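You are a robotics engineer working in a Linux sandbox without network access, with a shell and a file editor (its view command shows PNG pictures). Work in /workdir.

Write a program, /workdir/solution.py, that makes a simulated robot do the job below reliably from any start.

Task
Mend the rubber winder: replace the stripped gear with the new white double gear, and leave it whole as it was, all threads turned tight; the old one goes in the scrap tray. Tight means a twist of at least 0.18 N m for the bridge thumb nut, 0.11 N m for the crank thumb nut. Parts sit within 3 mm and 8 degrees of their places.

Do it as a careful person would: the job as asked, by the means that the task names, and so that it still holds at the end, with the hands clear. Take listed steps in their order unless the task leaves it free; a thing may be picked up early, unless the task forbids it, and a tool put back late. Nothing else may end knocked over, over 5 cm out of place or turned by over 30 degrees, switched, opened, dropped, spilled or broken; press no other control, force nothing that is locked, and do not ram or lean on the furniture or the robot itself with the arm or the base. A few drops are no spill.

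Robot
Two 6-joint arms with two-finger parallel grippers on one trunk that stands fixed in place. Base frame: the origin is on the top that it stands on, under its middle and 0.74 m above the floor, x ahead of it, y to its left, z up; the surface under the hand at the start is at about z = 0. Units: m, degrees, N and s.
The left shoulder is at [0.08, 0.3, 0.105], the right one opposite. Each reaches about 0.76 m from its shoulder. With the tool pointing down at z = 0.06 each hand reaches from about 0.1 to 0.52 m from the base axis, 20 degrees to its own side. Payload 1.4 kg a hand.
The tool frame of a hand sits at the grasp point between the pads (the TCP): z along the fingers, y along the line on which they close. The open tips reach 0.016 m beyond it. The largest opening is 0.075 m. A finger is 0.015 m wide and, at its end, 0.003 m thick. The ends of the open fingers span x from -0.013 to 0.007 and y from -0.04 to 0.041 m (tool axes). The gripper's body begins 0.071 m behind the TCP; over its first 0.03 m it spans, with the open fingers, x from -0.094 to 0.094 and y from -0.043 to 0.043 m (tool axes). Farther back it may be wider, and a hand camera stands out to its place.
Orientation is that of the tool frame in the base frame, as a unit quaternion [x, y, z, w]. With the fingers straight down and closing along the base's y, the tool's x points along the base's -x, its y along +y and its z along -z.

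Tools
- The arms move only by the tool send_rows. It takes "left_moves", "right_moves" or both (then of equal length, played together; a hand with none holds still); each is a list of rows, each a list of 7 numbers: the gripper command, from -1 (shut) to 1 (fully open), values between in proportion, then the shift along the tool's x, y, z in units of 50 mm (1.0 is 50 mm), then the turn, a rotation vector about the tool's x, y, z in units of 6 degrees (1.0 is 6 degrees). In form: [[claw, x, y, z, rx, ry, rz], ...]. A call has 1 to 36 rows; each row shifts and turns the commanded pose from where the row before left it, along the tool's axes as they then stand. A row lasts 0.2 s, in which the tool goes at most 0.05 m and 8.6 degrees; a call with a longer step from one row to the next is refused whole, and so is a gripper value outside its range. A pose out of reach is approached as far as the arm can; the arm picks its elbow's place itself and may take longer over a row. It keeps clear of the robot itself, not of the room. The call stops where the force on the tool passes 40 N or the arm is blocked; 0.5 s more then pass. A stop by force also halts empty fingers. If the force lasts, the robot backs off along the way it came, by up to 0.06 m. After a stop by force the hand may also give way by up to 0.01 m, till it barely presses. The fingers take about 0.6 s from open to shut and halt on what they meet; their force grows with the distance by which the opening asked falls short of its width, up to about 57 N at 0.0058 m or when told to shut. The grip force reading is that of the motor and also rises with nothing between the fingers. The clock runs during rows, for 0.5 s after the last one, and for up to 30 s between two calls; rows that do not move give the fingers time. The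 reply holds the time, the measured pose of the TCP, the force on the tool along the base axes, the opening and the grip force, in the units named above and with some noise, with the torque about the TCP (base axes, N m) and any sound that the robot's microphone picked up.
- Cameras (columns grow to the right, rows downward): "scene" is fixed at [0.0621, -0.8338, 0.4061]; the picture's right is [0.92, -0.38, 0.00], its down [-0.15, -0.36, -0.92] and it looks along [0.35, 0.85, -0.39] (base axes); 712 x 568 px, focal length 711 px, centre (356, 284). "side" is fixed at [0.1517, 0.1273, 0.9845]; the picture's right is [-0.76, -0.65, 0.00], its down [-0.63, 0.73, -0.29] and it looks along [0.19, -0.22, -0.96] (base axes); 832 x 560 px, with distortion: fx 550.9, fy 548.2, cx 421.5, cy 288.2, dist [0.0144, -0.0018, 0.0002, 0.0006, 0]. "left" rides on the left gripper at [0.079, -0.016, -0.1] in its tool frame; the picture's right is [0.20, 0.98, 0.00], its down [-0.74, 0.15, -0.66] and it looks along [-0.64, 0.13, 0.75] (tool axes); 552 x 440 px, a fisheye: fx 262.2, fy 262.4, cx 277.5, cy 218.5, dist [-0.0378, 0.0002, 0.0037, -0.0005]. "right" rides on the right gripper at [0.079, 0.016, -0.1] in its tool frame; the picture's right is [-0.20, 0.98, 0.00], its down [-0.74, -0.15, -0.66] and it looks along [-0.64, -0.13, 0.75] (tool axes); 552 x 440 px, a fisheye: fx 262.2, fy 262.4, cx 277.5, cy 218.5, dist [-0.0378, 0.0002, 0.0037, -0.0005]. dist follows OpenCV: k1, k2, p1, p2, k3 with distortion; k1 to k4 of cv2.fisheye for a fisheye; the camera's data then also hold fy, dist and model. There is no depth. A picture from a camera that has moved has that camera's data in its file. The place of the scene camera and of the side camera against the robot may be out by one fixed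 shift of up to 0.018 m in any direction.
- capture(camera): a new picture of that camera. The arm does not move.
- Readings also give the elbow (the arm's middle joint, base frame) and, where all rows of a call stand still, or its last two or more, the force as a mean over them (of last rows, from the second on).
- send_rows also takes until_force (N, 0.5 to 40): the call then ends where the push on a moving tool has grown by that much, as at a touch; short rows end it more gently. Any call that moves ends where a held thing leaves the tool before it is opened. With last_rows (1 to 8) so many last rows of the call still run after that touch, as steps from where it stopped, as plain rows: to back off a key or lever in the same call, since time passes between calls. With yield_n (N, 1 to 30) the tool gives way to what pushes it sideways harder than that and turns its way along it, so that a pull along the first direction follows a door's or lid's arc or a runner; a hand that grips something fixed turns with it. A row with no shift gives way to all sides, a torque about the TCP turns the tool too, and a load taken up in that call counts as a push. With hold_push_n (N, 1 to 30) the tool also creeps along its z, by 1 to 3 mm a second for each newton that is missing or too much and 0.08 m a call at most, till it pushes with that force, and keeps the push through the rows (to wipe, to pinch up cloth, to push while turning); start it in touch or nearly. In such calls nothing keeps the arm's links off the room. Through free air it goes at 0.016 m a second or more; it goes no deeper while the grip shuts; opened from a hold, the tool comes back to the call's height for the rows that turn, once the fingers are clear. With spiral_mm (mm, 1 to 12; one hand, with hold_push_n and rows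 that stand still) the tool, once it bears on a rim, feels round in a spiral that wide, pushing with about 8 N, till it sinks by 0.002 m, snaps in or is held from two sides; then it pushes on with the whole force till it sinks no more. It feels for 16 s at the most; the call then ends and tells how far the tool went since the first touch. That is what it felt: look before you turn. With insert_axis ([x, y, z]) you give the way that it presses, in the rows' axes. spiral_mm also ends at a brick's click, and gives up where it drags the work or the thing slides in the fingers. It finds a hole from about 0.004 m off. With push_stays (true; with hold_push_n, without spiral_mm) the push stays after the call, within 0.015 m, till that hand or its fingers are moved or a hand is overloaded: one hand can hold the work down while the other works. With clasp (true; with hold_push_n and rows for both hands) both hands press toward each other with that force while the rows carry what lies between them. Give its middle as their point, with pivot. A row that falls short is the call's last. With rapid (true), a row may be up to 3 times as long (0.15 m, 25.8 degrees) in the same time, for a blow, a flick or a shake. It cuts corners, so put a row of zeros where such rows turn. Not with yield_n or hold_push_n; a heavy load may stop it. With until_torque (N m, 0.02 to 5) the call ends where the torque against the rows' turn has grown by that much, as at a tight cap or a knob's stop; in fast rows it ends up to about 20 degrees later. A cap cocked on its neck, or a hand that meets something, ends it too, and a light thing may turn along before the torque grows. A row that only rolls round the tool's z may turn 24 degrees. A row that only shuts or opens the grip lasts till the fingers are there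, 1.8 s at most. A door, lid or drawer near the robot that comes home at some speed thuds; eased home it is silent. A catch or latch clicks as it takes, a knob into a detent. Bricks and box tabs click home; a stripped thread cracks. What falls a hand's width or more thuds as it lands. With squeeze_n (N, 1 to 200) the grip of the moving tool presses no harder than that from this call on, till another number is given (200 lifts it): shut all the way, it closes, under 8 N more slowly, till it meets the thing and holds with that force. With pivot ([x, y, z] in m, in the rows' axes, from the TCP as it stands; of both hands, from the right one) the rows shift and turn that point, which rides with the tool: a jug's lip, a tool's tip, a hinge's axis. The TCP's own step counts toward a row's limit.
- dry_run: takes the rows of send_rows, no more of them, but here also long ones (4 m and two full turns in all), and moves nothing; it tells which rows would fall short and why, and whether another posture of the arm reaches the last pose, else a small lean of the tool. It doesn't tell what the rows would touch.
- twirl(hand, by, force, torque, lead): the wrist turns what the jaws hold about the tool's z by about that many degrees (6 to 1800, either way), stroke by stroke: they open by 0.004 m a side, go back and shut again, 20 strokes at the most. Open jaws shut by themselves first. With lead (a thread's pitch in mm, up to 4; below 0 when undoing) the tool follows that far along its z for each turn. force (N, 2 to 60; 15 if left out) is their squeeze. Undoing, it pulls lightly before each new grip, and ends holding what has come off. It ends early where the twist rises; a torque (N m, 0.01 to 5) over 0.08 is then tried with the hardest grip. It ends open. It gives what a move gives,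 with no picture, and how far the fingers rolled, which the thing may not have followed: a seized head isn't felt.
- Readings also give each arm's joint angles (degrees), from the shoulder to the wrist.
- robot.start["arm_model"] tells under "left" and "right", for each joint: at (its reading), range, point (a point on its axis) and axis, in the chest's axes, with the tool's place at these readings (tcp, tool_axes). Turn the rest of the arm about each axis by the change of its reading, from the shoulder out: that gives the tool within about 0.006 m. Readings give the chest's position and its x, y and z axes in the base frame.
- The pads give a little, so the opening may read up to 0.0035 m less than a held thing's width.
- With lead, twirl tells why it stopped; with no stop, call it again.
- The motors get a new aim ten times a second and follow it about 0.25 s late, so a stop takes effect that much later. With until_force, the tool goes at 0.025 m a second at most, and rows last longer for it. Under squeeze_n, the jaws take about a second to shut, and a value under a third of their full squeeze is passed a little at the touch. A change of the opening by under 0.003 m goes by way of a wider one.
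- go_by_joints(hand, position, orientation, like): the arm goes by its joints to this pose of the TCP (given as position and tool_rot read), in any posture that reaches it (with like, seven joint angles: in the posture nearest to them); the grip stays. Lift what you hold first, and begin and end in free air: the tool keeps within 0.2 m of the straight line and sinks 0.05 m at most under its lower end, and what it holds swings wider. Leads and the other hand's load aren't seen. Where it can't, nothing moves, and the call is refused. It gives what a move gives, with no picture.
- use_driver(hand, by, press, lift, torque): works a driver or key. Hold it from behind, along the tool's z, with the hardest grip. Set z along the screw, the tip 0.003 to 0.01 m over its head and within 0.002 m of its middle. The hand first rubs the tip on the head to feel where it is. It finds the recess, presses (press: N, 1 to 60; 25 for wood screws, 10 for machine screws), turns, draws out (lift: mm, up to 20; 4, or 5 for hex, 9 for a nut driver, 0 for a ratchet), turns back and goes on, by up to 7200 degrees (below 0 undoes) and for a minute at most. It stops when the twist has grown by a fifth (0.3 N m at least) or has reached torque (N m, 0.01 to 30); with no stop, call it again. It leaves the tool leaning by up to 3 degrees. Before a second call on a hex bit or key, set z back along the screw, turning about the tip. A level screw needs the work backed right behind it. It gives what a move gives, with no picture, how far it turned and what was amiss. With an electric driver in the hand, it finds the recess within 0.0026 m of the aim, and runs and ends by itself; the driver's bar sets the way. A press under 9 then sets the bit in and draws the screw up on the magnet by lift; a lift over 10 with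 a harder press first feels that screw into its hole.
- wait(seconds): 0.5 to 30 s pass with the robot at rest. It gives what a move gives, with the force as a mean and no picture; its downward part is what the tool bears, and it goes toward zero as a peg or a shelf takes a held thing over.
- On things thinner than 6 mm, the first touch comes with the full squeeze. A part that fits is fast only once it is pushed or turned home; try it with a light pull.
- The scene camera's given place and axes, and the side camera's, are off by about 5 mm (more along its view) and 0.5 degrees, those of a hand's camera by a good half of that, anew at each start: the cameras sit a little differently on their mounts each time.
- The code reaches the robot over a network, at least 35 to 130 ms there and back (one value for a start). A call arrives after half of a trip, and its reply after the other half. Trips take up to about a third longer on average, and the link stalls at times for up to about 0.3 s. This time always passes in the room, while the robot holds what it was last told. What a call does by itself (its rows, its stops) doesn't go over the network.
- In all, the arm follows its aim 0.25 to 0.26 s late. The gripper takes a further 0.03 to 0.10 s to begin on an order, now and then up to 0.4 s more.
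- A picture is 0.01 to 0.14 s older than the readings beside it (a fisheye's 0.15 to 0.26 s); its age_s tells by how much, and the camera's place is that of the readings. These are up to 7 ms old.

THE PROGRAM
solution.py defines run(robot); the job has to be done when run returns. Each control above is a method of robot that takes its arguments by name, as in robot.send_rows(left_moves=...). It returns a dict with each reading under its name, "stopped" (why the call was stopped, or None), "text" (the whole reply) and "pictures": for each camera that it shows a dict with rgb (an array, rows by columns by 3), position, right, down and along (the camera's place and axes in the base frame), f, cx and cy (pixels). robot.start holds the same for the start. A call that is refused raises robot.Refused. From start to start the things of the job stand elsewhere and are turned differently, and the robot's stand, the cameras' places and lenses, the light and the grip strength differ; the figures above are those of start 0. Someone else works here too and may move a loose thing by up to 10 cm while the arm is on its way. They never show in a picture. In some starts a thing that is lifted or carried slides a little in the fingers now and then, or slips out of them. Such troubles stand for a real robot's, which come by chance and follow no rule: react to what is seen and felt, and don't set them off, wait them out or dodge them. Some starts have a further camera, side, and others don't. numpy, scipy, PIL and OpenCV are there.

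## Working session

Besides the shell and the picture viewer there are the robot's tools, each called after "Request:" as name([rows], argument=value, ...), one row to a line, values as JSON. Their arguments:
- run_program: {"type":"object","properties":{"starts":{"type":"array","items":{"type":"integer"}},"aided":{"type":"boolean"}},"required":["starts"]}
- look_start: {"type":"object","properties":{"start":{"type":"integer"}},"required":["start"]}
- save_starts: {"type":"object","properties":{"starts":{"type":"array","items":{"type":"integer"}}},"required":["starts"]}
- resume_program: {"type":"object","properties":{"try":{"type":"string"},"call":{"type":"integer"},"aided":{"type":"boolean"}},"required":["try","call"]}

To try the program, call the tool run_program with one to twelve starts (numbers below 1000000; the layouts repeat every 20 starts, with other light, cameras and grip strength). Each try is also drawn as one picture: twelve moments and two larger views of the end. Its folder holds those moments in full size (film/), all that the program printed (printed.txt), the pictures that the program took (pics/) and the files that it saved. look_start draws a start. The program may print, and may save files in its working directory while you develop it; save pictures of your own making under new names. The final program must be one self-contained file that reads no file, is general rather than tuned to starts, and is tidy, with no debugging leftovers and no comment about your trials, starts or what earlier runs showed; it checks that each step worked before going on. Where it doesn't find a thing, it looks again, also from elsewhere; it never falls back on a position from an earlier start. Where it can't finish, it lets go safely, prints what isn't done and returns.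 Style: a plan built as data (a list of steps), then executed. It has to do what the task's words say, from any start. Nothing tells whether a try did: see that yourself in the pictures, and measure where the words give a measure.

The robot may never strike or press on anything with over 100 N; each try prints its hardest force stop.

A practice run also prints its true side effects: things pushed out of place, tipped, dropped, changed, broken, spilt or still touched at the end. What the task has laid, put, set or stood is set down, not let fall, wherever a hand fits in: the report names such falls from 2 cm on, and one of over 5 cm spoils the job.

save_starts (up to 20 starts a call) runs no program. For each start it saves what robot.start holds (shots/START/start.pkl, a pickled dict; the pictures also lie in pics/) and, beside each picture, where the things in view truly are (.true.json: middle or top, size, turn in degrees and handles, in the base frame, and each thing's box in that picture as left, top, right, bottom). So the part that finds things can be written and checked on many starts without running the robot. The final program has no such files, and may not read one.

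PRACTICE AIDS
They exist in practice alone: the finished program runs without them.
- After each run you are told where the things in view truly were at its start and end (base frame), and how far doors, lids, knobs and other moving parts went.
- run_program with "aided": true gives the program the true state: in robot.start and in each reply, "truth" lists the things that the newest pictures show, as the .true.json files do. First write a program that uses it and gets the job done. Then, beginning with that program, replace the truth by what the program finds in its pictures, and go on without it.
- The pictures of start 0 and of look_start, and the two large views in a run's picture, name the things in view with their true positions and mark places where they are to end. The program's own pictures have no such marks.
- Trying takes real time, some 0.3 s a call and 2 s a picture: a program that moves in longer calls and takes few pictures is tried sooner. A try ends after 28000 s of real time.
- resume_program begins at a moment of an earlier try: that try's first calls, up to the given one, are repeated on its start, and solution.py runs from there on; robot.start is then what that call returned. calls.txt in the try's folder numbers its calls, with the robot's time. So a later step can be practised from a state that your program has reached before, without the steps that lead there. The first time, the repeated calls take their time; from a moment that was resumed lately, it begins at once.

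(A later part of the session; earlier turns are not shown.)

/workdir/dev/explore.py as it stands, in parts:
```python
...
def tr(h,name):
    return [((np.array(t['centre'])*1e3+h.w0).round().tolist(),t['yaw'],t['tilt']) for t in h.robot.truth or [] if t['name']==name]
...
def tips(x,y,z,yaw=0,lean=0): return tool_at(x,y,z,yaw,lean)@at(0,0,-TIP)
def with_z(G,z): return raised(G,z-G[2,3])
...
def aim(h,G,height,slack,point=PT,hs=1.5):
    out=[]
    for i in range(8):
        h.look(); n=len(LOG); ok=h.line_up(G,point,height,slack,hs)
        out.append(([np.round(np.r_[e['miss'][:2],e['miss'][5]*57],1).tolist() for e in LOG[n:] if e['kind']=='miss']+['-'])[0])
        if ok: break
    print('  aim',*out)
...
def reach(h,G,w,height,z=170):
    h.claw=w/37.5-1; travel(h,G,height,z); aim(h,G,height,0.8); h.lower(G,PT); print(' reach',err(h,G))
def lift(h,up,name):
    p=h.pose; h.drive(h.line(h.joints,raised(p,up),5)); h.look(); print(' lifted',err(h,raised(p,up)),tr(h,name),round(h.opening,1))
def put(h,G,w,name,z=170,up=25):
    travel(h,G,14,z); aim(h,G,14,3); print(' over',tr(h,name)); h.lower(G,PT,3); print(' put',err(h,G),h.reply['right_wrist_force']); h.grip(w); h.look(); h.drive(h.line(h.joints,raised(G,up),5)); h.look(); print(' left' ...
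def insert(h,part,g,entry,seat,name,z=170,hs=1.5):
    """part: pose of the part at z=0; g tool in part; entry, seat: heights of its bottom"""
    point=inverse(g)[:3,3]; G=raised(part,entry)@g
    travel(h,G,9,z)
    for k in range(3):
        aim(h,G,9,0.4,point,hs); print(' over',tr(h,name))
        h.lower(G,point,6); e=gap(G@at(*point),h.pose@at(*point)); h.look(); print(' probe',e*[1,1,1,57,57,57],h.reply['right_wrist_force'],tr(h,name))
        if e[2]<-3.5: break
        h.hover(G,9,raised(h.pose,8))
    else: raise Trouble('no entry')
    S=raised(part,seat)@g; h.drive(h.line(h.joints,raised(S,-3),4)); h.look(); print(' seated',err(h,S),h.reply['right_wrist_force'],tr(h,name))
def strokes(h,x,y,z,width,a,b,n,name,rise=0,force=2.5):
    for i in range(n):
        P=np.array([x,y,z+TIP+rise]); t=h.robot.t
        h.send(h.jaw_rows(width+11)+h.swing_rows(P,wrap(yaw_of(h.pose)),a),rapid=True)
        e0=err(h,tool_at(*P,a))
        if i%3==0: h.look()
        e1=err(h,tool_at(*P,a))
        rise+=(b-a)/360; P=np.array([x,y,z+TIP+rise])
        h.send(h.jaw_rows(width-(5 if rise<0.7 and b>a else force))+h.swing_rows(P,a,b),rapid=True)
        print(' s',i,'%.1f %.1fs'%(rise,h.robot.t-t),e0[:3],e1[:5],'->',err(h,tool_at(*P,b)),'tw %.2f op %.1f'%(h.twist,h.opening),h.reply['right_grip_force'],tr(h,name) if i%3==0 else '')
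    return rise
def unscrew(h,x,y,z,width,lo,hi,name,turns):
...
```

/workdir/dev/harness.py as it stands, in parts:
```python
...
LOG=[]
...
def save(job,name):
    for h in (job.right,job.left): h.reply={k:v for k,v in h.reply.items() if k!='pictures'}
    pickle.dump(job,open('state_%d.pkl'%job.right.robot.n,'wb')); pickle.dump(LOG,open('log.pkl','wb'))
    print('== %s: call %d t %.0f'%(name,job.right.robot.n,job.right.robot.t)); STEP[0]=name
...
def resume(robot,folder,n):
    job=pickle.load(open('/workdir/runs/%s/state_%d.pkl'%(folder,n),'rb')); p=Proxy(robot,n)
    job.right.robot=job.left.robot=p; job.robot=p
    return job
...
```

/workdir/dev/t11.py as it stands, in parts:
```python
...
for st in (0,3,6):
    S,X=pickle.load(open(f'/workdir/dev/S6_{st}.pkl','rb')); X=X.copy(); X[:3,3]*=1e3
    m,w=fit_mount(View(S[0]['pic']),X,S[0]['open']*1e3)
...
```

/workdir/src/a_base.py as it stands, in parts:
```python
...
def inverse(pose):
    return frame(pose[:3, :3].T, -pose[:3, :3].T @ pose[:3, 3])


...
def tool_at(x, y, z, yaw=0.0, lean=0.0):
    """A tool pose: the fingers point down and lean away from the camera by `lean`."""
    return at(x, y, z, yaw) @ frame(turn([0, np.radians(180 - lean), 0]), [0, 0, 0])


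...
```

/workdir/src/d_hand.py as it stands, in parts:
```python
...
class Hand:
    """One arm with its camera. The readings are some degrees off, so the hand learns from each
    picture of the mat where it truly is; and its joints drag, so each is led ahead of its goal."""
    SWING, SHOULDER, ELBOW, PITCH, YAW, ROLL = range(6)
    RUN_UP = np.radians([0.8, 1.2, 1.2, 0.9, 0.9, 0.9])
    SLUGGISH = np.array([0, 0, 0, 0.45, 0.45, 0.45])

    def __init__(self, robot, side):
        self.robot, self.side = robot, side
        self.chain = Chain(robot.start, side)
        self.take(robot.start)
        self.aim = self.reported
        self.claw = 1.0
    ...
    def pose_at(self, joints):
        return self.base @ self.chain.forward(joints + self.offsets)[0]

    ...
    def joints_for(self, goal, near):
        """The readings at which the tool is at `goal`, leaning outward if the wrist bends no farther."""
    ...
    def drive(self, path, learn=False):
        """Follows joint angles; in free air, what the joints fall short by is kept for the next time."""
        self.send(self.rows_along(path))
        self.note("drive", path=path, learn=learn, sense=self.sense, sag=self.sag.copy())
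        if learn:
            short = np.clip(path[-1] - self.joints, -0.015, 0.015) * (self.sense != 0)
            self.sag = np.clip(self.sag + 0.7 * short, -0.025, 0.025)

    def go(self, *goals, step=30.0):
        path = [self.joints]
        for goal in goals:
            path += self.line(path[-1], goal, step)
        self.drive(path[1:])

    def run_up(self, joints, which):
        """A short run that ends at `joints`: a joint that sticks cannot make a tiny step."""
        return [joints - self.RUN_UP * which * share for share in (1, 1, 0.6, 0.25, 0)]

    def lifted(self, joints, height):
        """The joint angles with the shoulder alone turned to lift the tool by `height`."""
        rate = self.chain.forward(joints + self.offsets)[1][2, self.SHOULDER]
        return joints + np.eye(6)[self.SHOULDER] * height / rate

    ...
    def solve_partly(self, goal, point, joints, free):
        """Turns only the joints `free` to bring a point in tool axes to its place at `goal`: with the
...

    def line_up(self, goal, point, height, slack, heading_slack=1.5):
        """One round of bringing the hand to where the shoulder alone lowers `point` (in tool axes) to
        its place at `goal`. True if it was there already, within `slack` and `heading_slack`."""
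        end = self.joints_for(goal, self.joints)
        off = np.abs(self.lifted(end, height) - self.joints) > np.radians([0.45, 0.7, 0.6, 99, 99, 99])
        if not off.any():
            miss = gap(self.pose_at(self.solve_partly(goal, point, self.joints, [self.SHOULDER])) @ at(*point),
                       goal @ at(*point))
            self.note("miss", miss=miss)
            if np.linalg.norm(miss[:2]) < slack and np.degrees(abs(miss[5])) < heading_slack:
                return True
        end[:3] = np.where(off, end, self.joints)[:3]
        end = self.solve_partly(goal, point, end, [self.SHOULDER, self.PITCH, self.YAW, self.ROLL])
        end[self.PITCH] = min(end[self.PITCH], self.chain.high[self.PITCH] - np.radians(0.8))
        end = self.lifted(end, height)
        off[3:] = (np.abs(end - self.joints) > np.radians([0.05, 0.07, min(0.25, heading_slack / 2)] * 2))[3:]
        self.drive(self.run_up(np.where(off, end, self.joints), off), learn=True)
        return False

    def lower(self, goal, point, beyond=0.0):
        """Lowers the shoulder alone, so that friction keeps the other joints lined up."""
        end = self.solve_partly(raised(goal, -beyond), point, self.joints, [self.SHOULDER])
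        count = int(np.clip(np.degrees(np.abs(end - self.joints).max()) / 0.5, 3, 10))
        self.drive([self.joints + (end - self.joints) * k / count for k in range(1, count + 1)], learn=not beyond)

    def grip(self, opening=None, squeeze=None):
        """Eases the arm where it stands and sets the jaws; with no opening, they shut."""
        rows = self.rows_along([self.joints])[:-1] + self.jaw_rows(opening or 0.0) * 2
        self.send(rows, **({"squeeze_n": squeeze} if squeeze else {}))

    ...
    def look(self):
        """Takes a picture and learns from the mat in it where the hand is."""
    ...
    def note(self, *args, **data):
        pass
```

View /workdir/pics/m1.png

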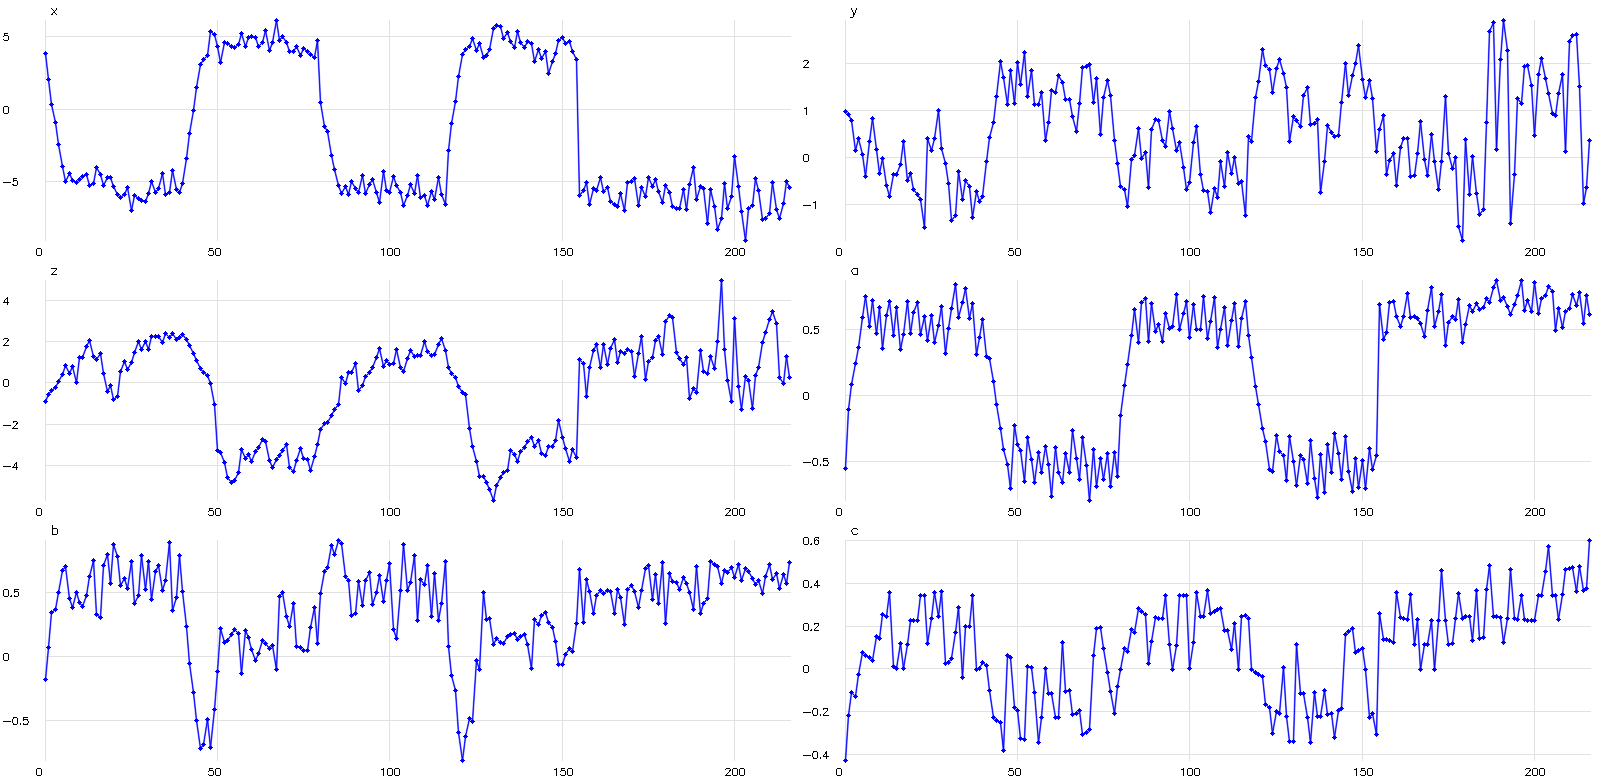

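```bash
cd /workdir/src; python3 - <<'E'
s=open('d_hand.py').read()
a=s.index('    def line_up('); b=s.index('    def lower(')
s=s[:a]+'''    def line_up(self, goal, point, height, slack, heading_slack=1.5):
        """Brings the hand to where the shoulder alone lowers `point` (in tool axes) to its place at
        `goal`. True if it was there already, within `slack` each way and `heading_slack`."""
        for attempt in range(5):
            end = self.joints_for(goal, self.joints)
            off = np.abs(self.lifted(end, height) - self.joints) > np.radians([0.6, 0.7, 1.0, 99, 99, 99])
            end[:3] = np.where(off, end, self.joints)[:3]
            end = self.solve_partly(goal, point, end, [self.SHOULDER, self.PITCH, self.YAW, self.ROLL])
            if end[self.PITCH] > self.chain.high[self.PITCH] - np.radians(0.8):
                end, off[:3] = self.joints_for(goal, self.joints), True
            end = self.lifted(end, height)
            allowed = [slack / 240, slack / 190, min(np.radians(heading_slack), slack / 60)]
            off[3:] = np.abs(end - self.joints)[3:] > allowed
            self.note("miss", miss=gap(self.pose_at(self.solve_partly(goal, point, self.joints, [1])) @ at(*point), goal @ at(*point)), off=off)
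            if not off.any():
                return attempt == 0
            self.drive(self.run_up(np.where(off, end, self.joints), off), learn=True)
        return False

'''+s[b:]
s=s.replace("RUN_UP = np.radians([0.8, 1.2, 1.2, 0.9, 0.9, 0.9])","RUN_UP = np.radians([1.2, 1.5, 1.5, 1.6, 1.6, 1.6])")
s=s.replace("for share in (1, 1, 0.6, 0.25, 0)","for share in (1, 1, 0.7, 0.4, 0.17, 0)")
s=s.replace("self.sag + 0.7 * short","self.sag + 0.35 * short")
open('d_hand.py','w').write(s)
s=open('/workdir/dev/explore.py').read()
s=s.replace("""out.append(([np.round(np.r_[e['miss'][:2],e['miss'][5]*57],1).tolist() for e in LOG[n:] if e['kind']=='miss']+['-'])[0])""","""out.append('/'.join('%.1f'%np.linalg.norm(e['miss'][:2]) for e in LOG[n:] if e['kind']=='miss'))""")
s=s.replace("for i in range(8):\n        h.look()","for i in range(4):\n        h.look()").replace("aim(h,G,9,0.4,point,hs)","aim(h,G,9,0.55,point,hs)").replace("aim(h,G,height,0.8)","aim(h,G,height,1.0)")
s=s.replace("        print(' s',i,","        if i%3==0: print(' s',i,")
s=s.replace("def put(","""def pick(h,P,g,w,width,height,up,name,z=170):
    reach(h,P@g,w,height,z); h.look(); h.grip(width-6); g=inverse(P)@h.pose; h.look(); print(' gripped',round(h.opening,1),h.reply[h.side+'_grip_force'],tr(h,name)); lift(h,up,name); return g
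def put(""")
open('/workdir/dev/explore.py','w').write(s)
E
cat > /workdir/solution.py <<'E'
import sys; sys.path.insert(0,'/workdir/dev')
from explore import *
def run(robot):
    job=resume(robot,'011_start0',109); h=job.right
    unscrew(h,0,76,94,26,-70,135,'bridge thumb nut',4); put(h,tips(70,-200,14),38,'bridge thumb nut'); save(job,'nut 1')
    unscrew(h,0,-78,94,26,-95,45,'bridge thumb nut',4); put(h,tips(70,-250,14),38,'bridge thumb nut'); save(job,'nut 2')
    g=pick(h,at(0,-1,83.5),tips(0,0,0.8,90),48,36,14,28,'gear bridge'); lift(h,32,'gear bridge')
    put(h,at(-20,-350,9,-90)@g,48,'gear bridge'); save(job,'bridge parked')
    for G in (tool_at(-30,-10,170,0,10),tool_at(-70,-10,150,0,20),tool_at(-75,-10,120,0,30),tool_at(-30,-10,170,0,10),tool_at(0,-10,160,90,0),tool_at(20,0,160,45,0)):
        h.go(with_z(h.pose,170),with_z(G,170),G); h.look()
    save(job,'looked')
    g=pick(h,at(0,10,73),tips(0,0,2,70),24,13,14,32,'spacer'); print([t['name'] for t in h.robot.truth])
    put(h,at(70,-300,9,-70)@g,26,'spacer'); save(job,'spacer parked')
    g=pick(h,at(0,-30,53),tips(0,0,20,20,12),28,16,22,92,'drive gear')
    put(h,at(-95,50,9,0)@g,28,'drive gear',z=185,up=50); save(job,'drive gear parked')
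    for G in (tool_at(-30,10,170,0,10),tool_at(0,10,160,90,0)):
        h.go(with_z(h.pose,170),with_z(G,170),G); h.look()
    g=pick(h,at(0,10,53),tips(0,0,10,90),35,23,14,52,'stripped gear')
    put(h,at(70,130,9,-60)@g,35,'stripped gear',z=175); save(job,'old gear parked')
    for G in (tool_at(-30,10,170,0,10),tool_at(-70,10,150,0,20),tool_at(-75,10,120,0,30),tool_at(-30,10,170,0,10),tool_at(0,20,160,90,0)):
        h.go(with_z(h.pose,170),with_z(G,170),G); h.look()
    save(job,'empty')
E
```

```text
(no output)
```

Request:
resume_program(try="011_start0", call=109, aided=true)

```text
start 0: the program crashed; ended at 481 s after 129 calls; force stops 0; side effects: winder nut1 is still touched; picture: runs/013_start0/film.png
truly, at the start (base frame, m): pinion middle [0.355, -0.12, 0.068], turned -90.0 degrees; white double gear middle [0.273, -0.405, 0.019], turned 171.0 degrees; drive gear middle [0.355, -0.2, 0.082], turned -90.0 degrees; gear bridge middle [0.355, -0.171, 0.086], turned -90.0 degrees; crank middle [0.355, -0.174, 0.115], turned -90.0 degrees; bridge thumb nut middle [0.355, -0.094, 0.096], turned -90.0 degrees; bridge thumb nut middle [0.355, -0.248, 0.096], turned -90.0 degrees; crank thumb nut middle [0.355, -0.2, 0.123], turned -90.0 degrees; stripped gear middle [0.355, -0.16, 0.063], turned -90.0 degrees; scrap tray top [0.325, 0.16, 0.013], turned -90.0 degrees; winder frame middle [0.355, -0.17, 0.071], turned -90.0 degrees; winder board middle [0.395, -0.17, 0.014], turned -90.0 degrees; scrap tray middle [0.325, 0.16, 0.022], turned -90.0 degrees; winder leaflet middle [0.685, -0.17, 0.133], turned -90.0 degrees; ring weight middle [0.335, -0.71, 0.01], turned -90.0 degrees; ring weight middle [0.27, -0.71, 0.01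], turned -90.0 degrees
truly, at the end (base frame, m): pinion middle [0.355, -0.12, 0.068], turned -90.0 degrees; white double gear middle [0.273, -0.405, 0.019], turned 171.0 degrees; drive gear middle [0.355, -0.2, 0.082], turned -91.0 degrees; gear bridge middle [0.355, -0.171, 0.087], turned -90.0 degrees; crank middle [0.324, 0.026, 0.035], turned -90.0 degrees; bridge thumb nut middle [0.427, -0.372, 0.016], turned -142.0 degrees; bridge thumb nut middle [0.355, -0.248, 0.117], turned -39.0 degrees; crank thumb nut middle [0.423, -0.319, 0.016], turned -122.0 degrees; stripped gear middle [0.355, -0.16, 0.063], turned -90.0 degrees; scrap tray top [0.325, 0.16, 0.013], turned -90.0 degrees; winder frame middle [0.355, -0.17, 0.071], turned -90.0 degrees; winder board middle [0.395, -0.17, 0.014], turned -90.0 degrees; scrap tray middle [0.325, 0.16, 0.022], turned -90.0 degrees; winder leaflet middle [0.685, -0.17, 0.133], turned -90.0 degrees
  0.53 -0.16  0.67  0.  ] [-4.2, -2.3, -8.3]
 s 0 5.4 6.8s [ 0.66 -0.82  0.86] [ 0.32 -0.51  0.76 -0.33 -0.32] -> [ 0.65  2.09  0.7   0.81  0.09 -0.22] tw 0.06 op 25.2 15.5 [([72.0, -202.0, 16.0], -142.0, 0), ([0.0, -78.0, 101.0], 46.0, 0)]
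  pull 5.4 [-0.93 -0.21  0.56 -0.11  0.57  0.  ] [-4.8, -2.7, -8.8]
 s 0 5.8 7.0s [ 1.72 -0.84 -0.04] [ 2.05 -0.84  0.28 -0.24 -0.46] -> [ 1.6   2.48  0.19  0.81 -0.26 -0.19] tw 0.06 op 24.8 13.8 [([72.0, -202.0, 16.0], -142.0, 0), ([0.0, -78.0, 102.0], -179.0, 0)]
  pull 5.8 [-1.12 -0.31  0.38 -0.07  0.46  0.  ] [-3.9, -1.8, -8.9]
 s 0 6.2 6.9s [ 1.46 -1.27  0.87] [ 1.39 -1.11  0.53 -0.16 -0.3 ] -> [ 1.22  2.41  0.24  0.91 -0.51  0.12] tw 0.04 op 25.0 16.0 [([72.0, -202.0, 16.0], -142.0, 0), ([0.0, -78.0, 102.0], -39.0, 1)]
 lifted [ 0.1  -0.71 -1.16 -0.93 -0.22 -0.58] [([72.0, -202.0, 16.0], -142.0, 0), ([0.0, -78.0, 117.0], -39.0, 1)] 24.7
Traceback (most recent call last):
  File "solution.py", line 6, in run
    unscrew(h,0,-78,94,26,-95,45,'bridge thumb nut',4); put(h,tips(70,-250,14),38,'bridge thumb nut'); save(job,'nut 2')
                                                        ~~~^^^^^^^^^^^^^^^^^^^^^^^^^^^^^^^^^^^^^^^^^^
  File "/workdir/dev/explore.py", line 27, in put
    travel(h,G,14,z); aim(h,G,14,3); print(' over',tr(h,name)); h.lower(G,PT,3); print(' put',err(h,G),h.reply['right_wrist_force']); h.grip(w); h.look(); h.drive(h.line(h.joints,raised(G,up),5)); h.look(); print(' left',tr(h,name))
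    ~~~~~~^^^^^^^^^^
  File "/workdir/dev/explore.py", line 19, in travel
    h.hover(G,height,with_z(h.pose,max(z,h.pose[2,3])),with_z(G,z))
    ~~~~~~~^^^^^^^^^^^^^^^^^^^^^^^^^^^^^^^^^^^^^^^^^^^^^^^^^^^^^^^^
  File "core_used.py", line 435, in hover
    path += self.line(path[-1], pose)
            ~~~~~~~~~^^^^^^^^^^^^^^^^
  File "core_used.py", line 369, in line
    path.append(self.joints_for(moved(first, way * k / count), path[-1]))
                ~~~~~~~~~~~~~~~^^^^^^^^^^^^^^^^^^^^^^^^^^^^^^^^^^^^^^^^^
  File "core_used.py", line 351, in joints_for
    near = self.chain.solve(goal, near + self.offsets) - self.offsets
           ~~~~~~~~~~~~~~~~^^^^^^^^^^^^^^^^^^^^^^^^^^^
  File "core_used.py", line 119, in solve
    raise Trouble("a place is out of reach")
core.Trouble: a place is out of reach
```

```bash
cd /workdir; head -c 7000 runs/013_start0/printed.txt
```

```text
  aim 1.4/1.7/0.8 1.1
 reach [ 1.28  0.84  1.18  0.7  -0.16  0.32]
 s 0 0.6 5.9s [ 0.89 -0.24 -1.3 ] [ 1.39 -0.37 -1.32  0.16 -0.09] -> [-0.33  1.03 -1.14  0.25  0.01 -0.47] tw 0.05 op 24.4 33.7 [([0.0, 76.0, 97.0], 116.0, 0), ([0.0, -78.0, 96.0], -90.0, 0)]
 s 3 2.3 8.4s [ 2.39 -0.13 -3.18] [ 0.89  1.12 -3.06 -0.28 -0.03] -> [-1.11  2.19 -2.29  0.39  0.48 -0.29] tw 0.04 op 24.8 9.3 [([0.0, 76.0, 98.0], 0.0, 0), ([0.0, -78.0, 96.0], -90.0, 0)]
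 s 6 4.0 8.8s [-0.39 -0.4  -1.55] [-0.87 -0.54 -1.6  -0.15 -0.36] -> [-1.26  2.2  -1.21  0.64  0.03 -0.3 ] tw 0.07 op 25.1 15.2 [([0.0, 76.0, 100.0], -106.0, 0), ([0.0, -78.0, 96.0], -90.0, 0)]
  pull 4.0 [-0.48 -0.92  0.23 -0.13  0.29  0.  ] [-1.7, -3.3, -7.5]
 s 0 4.6 8.7s [ 1.13  0.47 -1.95] [ 1.06  0.29 -2.1  -0.14 -0.36] -> [-1.22  1.48 -2.23  0.64  0.03 -0.32] tw 0.06 op 24.8 15.4 [([0.0, 76.0, 100.0], 96.0, 0), ([0.0, -78.0, 96.0], -90.0, 0)]
  pull 4.6 [-0.71 -0.09  0.37 -0.1   0.05 -0.  ] [-0.7, -1.1, -5.5]
 s 0 5.1 8.5s [ 1.57  0.49 -2.18] [ 1.7   0.83 -2.04 -0.11 -0.39] -> [-0.77  1.79 -1.96  0.72  0.37 -0.77] tw 0.04 op 24.7 16.1 [([0.0, 76.0, 101.0], -61.0, 0), ([0.0, -78.0, 96.0], -90.0, 0)]
  pull 5.1 [-0.7  -0.4   0.74 -0.17  0.19  0.  ] [-2.0, -2.5, -7.2]
 s 0 5.7 8.6s [ 1.41  0.   -2.51] [ 1.82  0.12 -2.49 -0.1  -0.44] -> [-1.34  2.47 -2.03  0.75  0.07 -0.18] tw 0.07 op 24.6 14.6 [([0.0, 76.0, 102.0], 146.0, 0), ([0.0, -78.0, 96.0], -90.0, 0)]
  pull 5.7 [-0.49 -0.91  0.34 -0.17  0.19  0.  ] [-2.1, -3.0, -7.0]
 s 0 6.3 8.5s [-0.1   0.36 -1.84] [-0.55  0.35 -1.67 -0.02 -0.49] -> [-1.02  1.89 -0.88  0.85 -0.22 -0.16] tw 0.00 op 24.7 15.6 [([0.0, 76.0, 102.0], -8.0, 1), ([0.0, -78.0, 96.0], -90.0, 0)]
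  pull 6.3 [-0.68 -0.59  4.64 -0.17  0.19  0.  ] [-2.2, -1.5, -1.8]
 lifted [ 1.31 -1.6  -2.   -0.43 -0.93 -0.62] [([1.0, 77.0, 120.0], -8.0, 1), ([0.0, -78.0, 96.0], -90.0, 0)] 24.6
  aim 1.0/1.3 1.0
 over [([74.0, -202.0, 33.0], -142.0, 2), ([0.0, -78.0, 96.0], -90.0, 0)]
 put [ 2.03 -1.53 -1.2   0.31 -0.37  0.68] [-1.2, -0.3, 2.9]
 left [([72.0, -202.0, 16.0], -142.0, 0), ([0.0, -78.0, 96.0], -90.0, 0)]
== nut 1: call 170 t 338
  aim 1.2/0.5 1.0
 reach [-0.49  0.31  1.63  0.66 -0.66  0.03]
 s 0 0.4 5.0s [-0.56 -0.62 -0.46] [-0.38 -1.38 -0.62 -0.14 -0.12] -> [ 1.69  1.42 -1.21  0.87 -0.18 -0.29] tw 0.07 op 24.6 34.0 [([72.0, -202.0, 16.0], -142.0, 0), ([0.0, -78.0, 96.0], 50.0, 0)]
 s 3 1.6 7.1s [ 0.82 -0.65 -0.91] [ 0.65  0.78 -0.81 -0.26 -0.3 ] -> [-0.34  1.51 -1.07  0.63 -0.1  -0.48] tw 0.03 op 25.1 15.4 [([72.0, -202.0, 16.0], -142.0, 0), ([0.0, -78.0, 98.0], 106.0, 0)]
 s 6 2.7 6.8s [ 1.46 -1.31  0.49] [ 0.97 -1.27  0.4  -0.13 -0.54] -> [ 1.33  2.44 -0.2   0.86 -0.44 -0.11] tw 0.08 op 25.2 12.0 [([72.0, -202.0, 16.0], -142.0, 0), ([0.0, -78.0, 99.0], 157.0, 0)]
 s 9 3.9 7.3s [ 2.17 -0.62  1.26] [ 2.13 -0.45  1.4  -0.36 -0.67] -> [ 0.99  2.12  0.71  0.81 -0.35 -0.08] tw 0.03 op 24.9 9.3 [([72.0, -202.0, 16.0], -142.0, 0), ([0.0, -78.0, 100.0], -149.0, 0)]
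  pull 3.9 [-1.14 -0.09  0.45 -0.21  0.53 -0.  ] [-4.2, -1.6, -7.4]
 s 0 4.3 6.9s [ 0.94 -1.19 -0.78] [ 0.99 -1.41 -0.73 -0.28 -0.29] -> [ 1.6   2.53 -1.22  0.83 -0.17 -0.34] tw 0.08 op 25.0 15.9 [([72.0, -202.0, 16.0], -142.0, 0), ([0.0, -78.0, 100.0], -11.0, 0)]
  pull 4.3 [-1.11 -0.31  0.91 -0.02  0.36 -0.15] [-4.0, -0.7, -7.5]
 s 0 4.7 7.0s [0.27 0.57 1.3 ] [ 0.58  0.61  1.37 -0.33 -0.36] -> [ 0.19  1.52  1.2   0.41 -0.43 -0.29] tw 0.05 op 24.9 15.1 [([72.0, -202.0, 16.0], -142.0, 0), ([0.0, -78.0, 101.0], 126.0, 0)]
  pull 4.7 [-1.01 -0.42  0.41 -0.03  0.36  0.  ] [-2.3, -1.8, -8.6]
 s 0 5.1 7.0s [ 2.1  -0.96  0.59] [ 1.96 -1.36  0.65 -0.17 -0.38] -> [ 1.34  2.33  0.24  0.94 -0.39 -0.1 ] tw 0.04 op 24.6 15.2 [([72.0, -202.0, 16.0], -142.0, 0), ([0.0, -78.0, 101.0], -93.0, 0)]
  pull 5.1 [-0.73 -0.41  0.53 -0.16  0.67  0.  ] [-4.2, -2.3, -8.3]
 s 0 5.4 6.8s [ 0.66 -0.82  0.86] [ 0.32 -0.51  0.76 -0.33 -0.32] -> [ 0.65  2.09  0.7   0.81  0.09 -0.22] tw 0.06 op 25.2 15.5 [([72.0, -202.0, 16.0], -142.0, 0), ([0.0, -78.0, 101.0], 46.0, 0)]
  pull 5.4 [-0.93 -0.21  0.56 -0.11  0.57  0.  ] [-4.8, -2.7, -8.8]
 s 0 5.8 7.0s [ 1.72 -0.84 -0.04] [ 2.05 -0.84  0.28 -0.24 -0.46] -> [ 1.6   2.48  0.19  0.81 -0.26 -0.19] tw 0.06 op 24.8 13.8 [([72.0, -202.0, 16.0], -142.0, 0), ([0.0, -78.0, 102.0], -179.0, 0)]
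  pull 5.8 [-1.12 -0.31  0.38 -0.07  0.46  0.  ] [-3.9, -1.8, -8.9]
 s 0 6.2 6.9s [ 1.46 -1.27  0.87] [ 1.39 -1.11  0.53 -0.16 -0.3 ] -> [ 1.22  2.41  0.24  0.91 -0.51  0.12] tw 0.04 op 25.0 16.0 [([72.0, -202.0, 16.0], -142.0, 0), ([0.0, -78.0, 102.0], -39.0, 1)]
 lifted [ 0.1  -0.71 -1.16 -0.93 -0.22 -0.58] [([72.0, -202.0, 16.0], -142.0, 0), ([0.0, -78.0, 117.0], -39.0, 1)] 24.7
Traceback (most recent call last):
  File "solution.py", line 6, in run
    unscrew(h,0,-78,94,26,-95,45,'bridge thumb nut',4); put(h,tips(70,-250,14),38,'bridge thumb nut'); save(job,'nut 2')
                                                        ~~~^^^^^^^^^^^^^^^^^^^^^^^^^^^^^^^^^^^^^^^^^^
  File "/workdir/dev/explore.py", line 27, in put
    travel(h,G,14,z); aim(h,G,14,3); print(' over',tr(h,name)); h.lower(G,PT,3); print(' put',err(h,G),h.reply['right_wrist_force']); h.grip(w); h.look(); h.drive(h.line(h.joints,raised(G,up),5)); h.look(); print(' left',tr(h,name))
    ~~~~~~^^^^^^^^^^
  File "/workdir/dev/explore.py", line 19, in travel
    h.hover(G,height,with_z(h.pose,max(z,h.pose[2,3])),with_z(G,z))
    ~~~~~~~^^^^^^^^^^^^^^^^^^^^^^^^^^^^^^^^^^^^^^^^^^^^^^^^^^^^^^^^
  File "core_used.py", line 435, in hover
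    path += self.line(path[-1], pose)
            ~~~~~~~~~^^^^^^^^^^^^^^^^
  File "core_used.py", line 369, in line
    path.append(self.joints_for(moved(first, way * k / count), path[-1]))
                ~~~~~~~~~~~~~~~^^^^^^^^^^^^^^^^^^^^^^^^^^^^^^^^^^^^^^^^^
  File "core_used.py", line 351, in joints_for
    near = self.chain.solve(goal, near + self.offsets) - self.offsets
           ~~~~~~~~~~~~~~~~^^^^^^^^^^^^^^^^^^^^^^^^^^^
  File "core_used.py", line 119, in solve
    raise Trouble("a place is out of reach")
core.Trouble: a place is out of reach
```

```bash
cd /workdir; ls; ls runs; wc -l src/*.py dev/*.py solution.py
```

```text
dev
pics
runs
shots
solution.py
src
start0
002_start0
003_start0
004_start0
005_start1
005_start2
005_start3
006_start0
006_start3
006_start6
007_start0
008_start0
009_start0
010_start0
010_start3
011_start0
012_start0
013_start0
  121 src/a_base.py
  186 src/b_view.py
  220 src/d_hand.py
   55 src/e_job.py
   52 dev/edge.py
   57 dev/explore.py
   43 dev/harness.py
   40 dev/kin.py
   15 dev/lg.py
    7 dev/m1.py
   16 dev/m2.py
   18 dev/m3.py
    9 dev/mont.py
   32 dev/mot.py
   16 dev/orth.py
   19 dev/plot.py
    8 dev/show.py
   15 dev/t1.py
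   36 dev/t10.py
   16 dev/t11.py
    7 dev/t12.py
   17 dev/t13.py
   11 dev/t2.py
   24 dev/t3.py
   10 dev/t4.py
   10 dev/t5.py
   23 dev/t6.py
   23 dev/t7.py
   12 dev/t8.py
   11 dev/t9.py
   13 dev/tg.py
   31 dev/views1.py
   75 dev/vis.py
   22 solution.py
 1270 total
```

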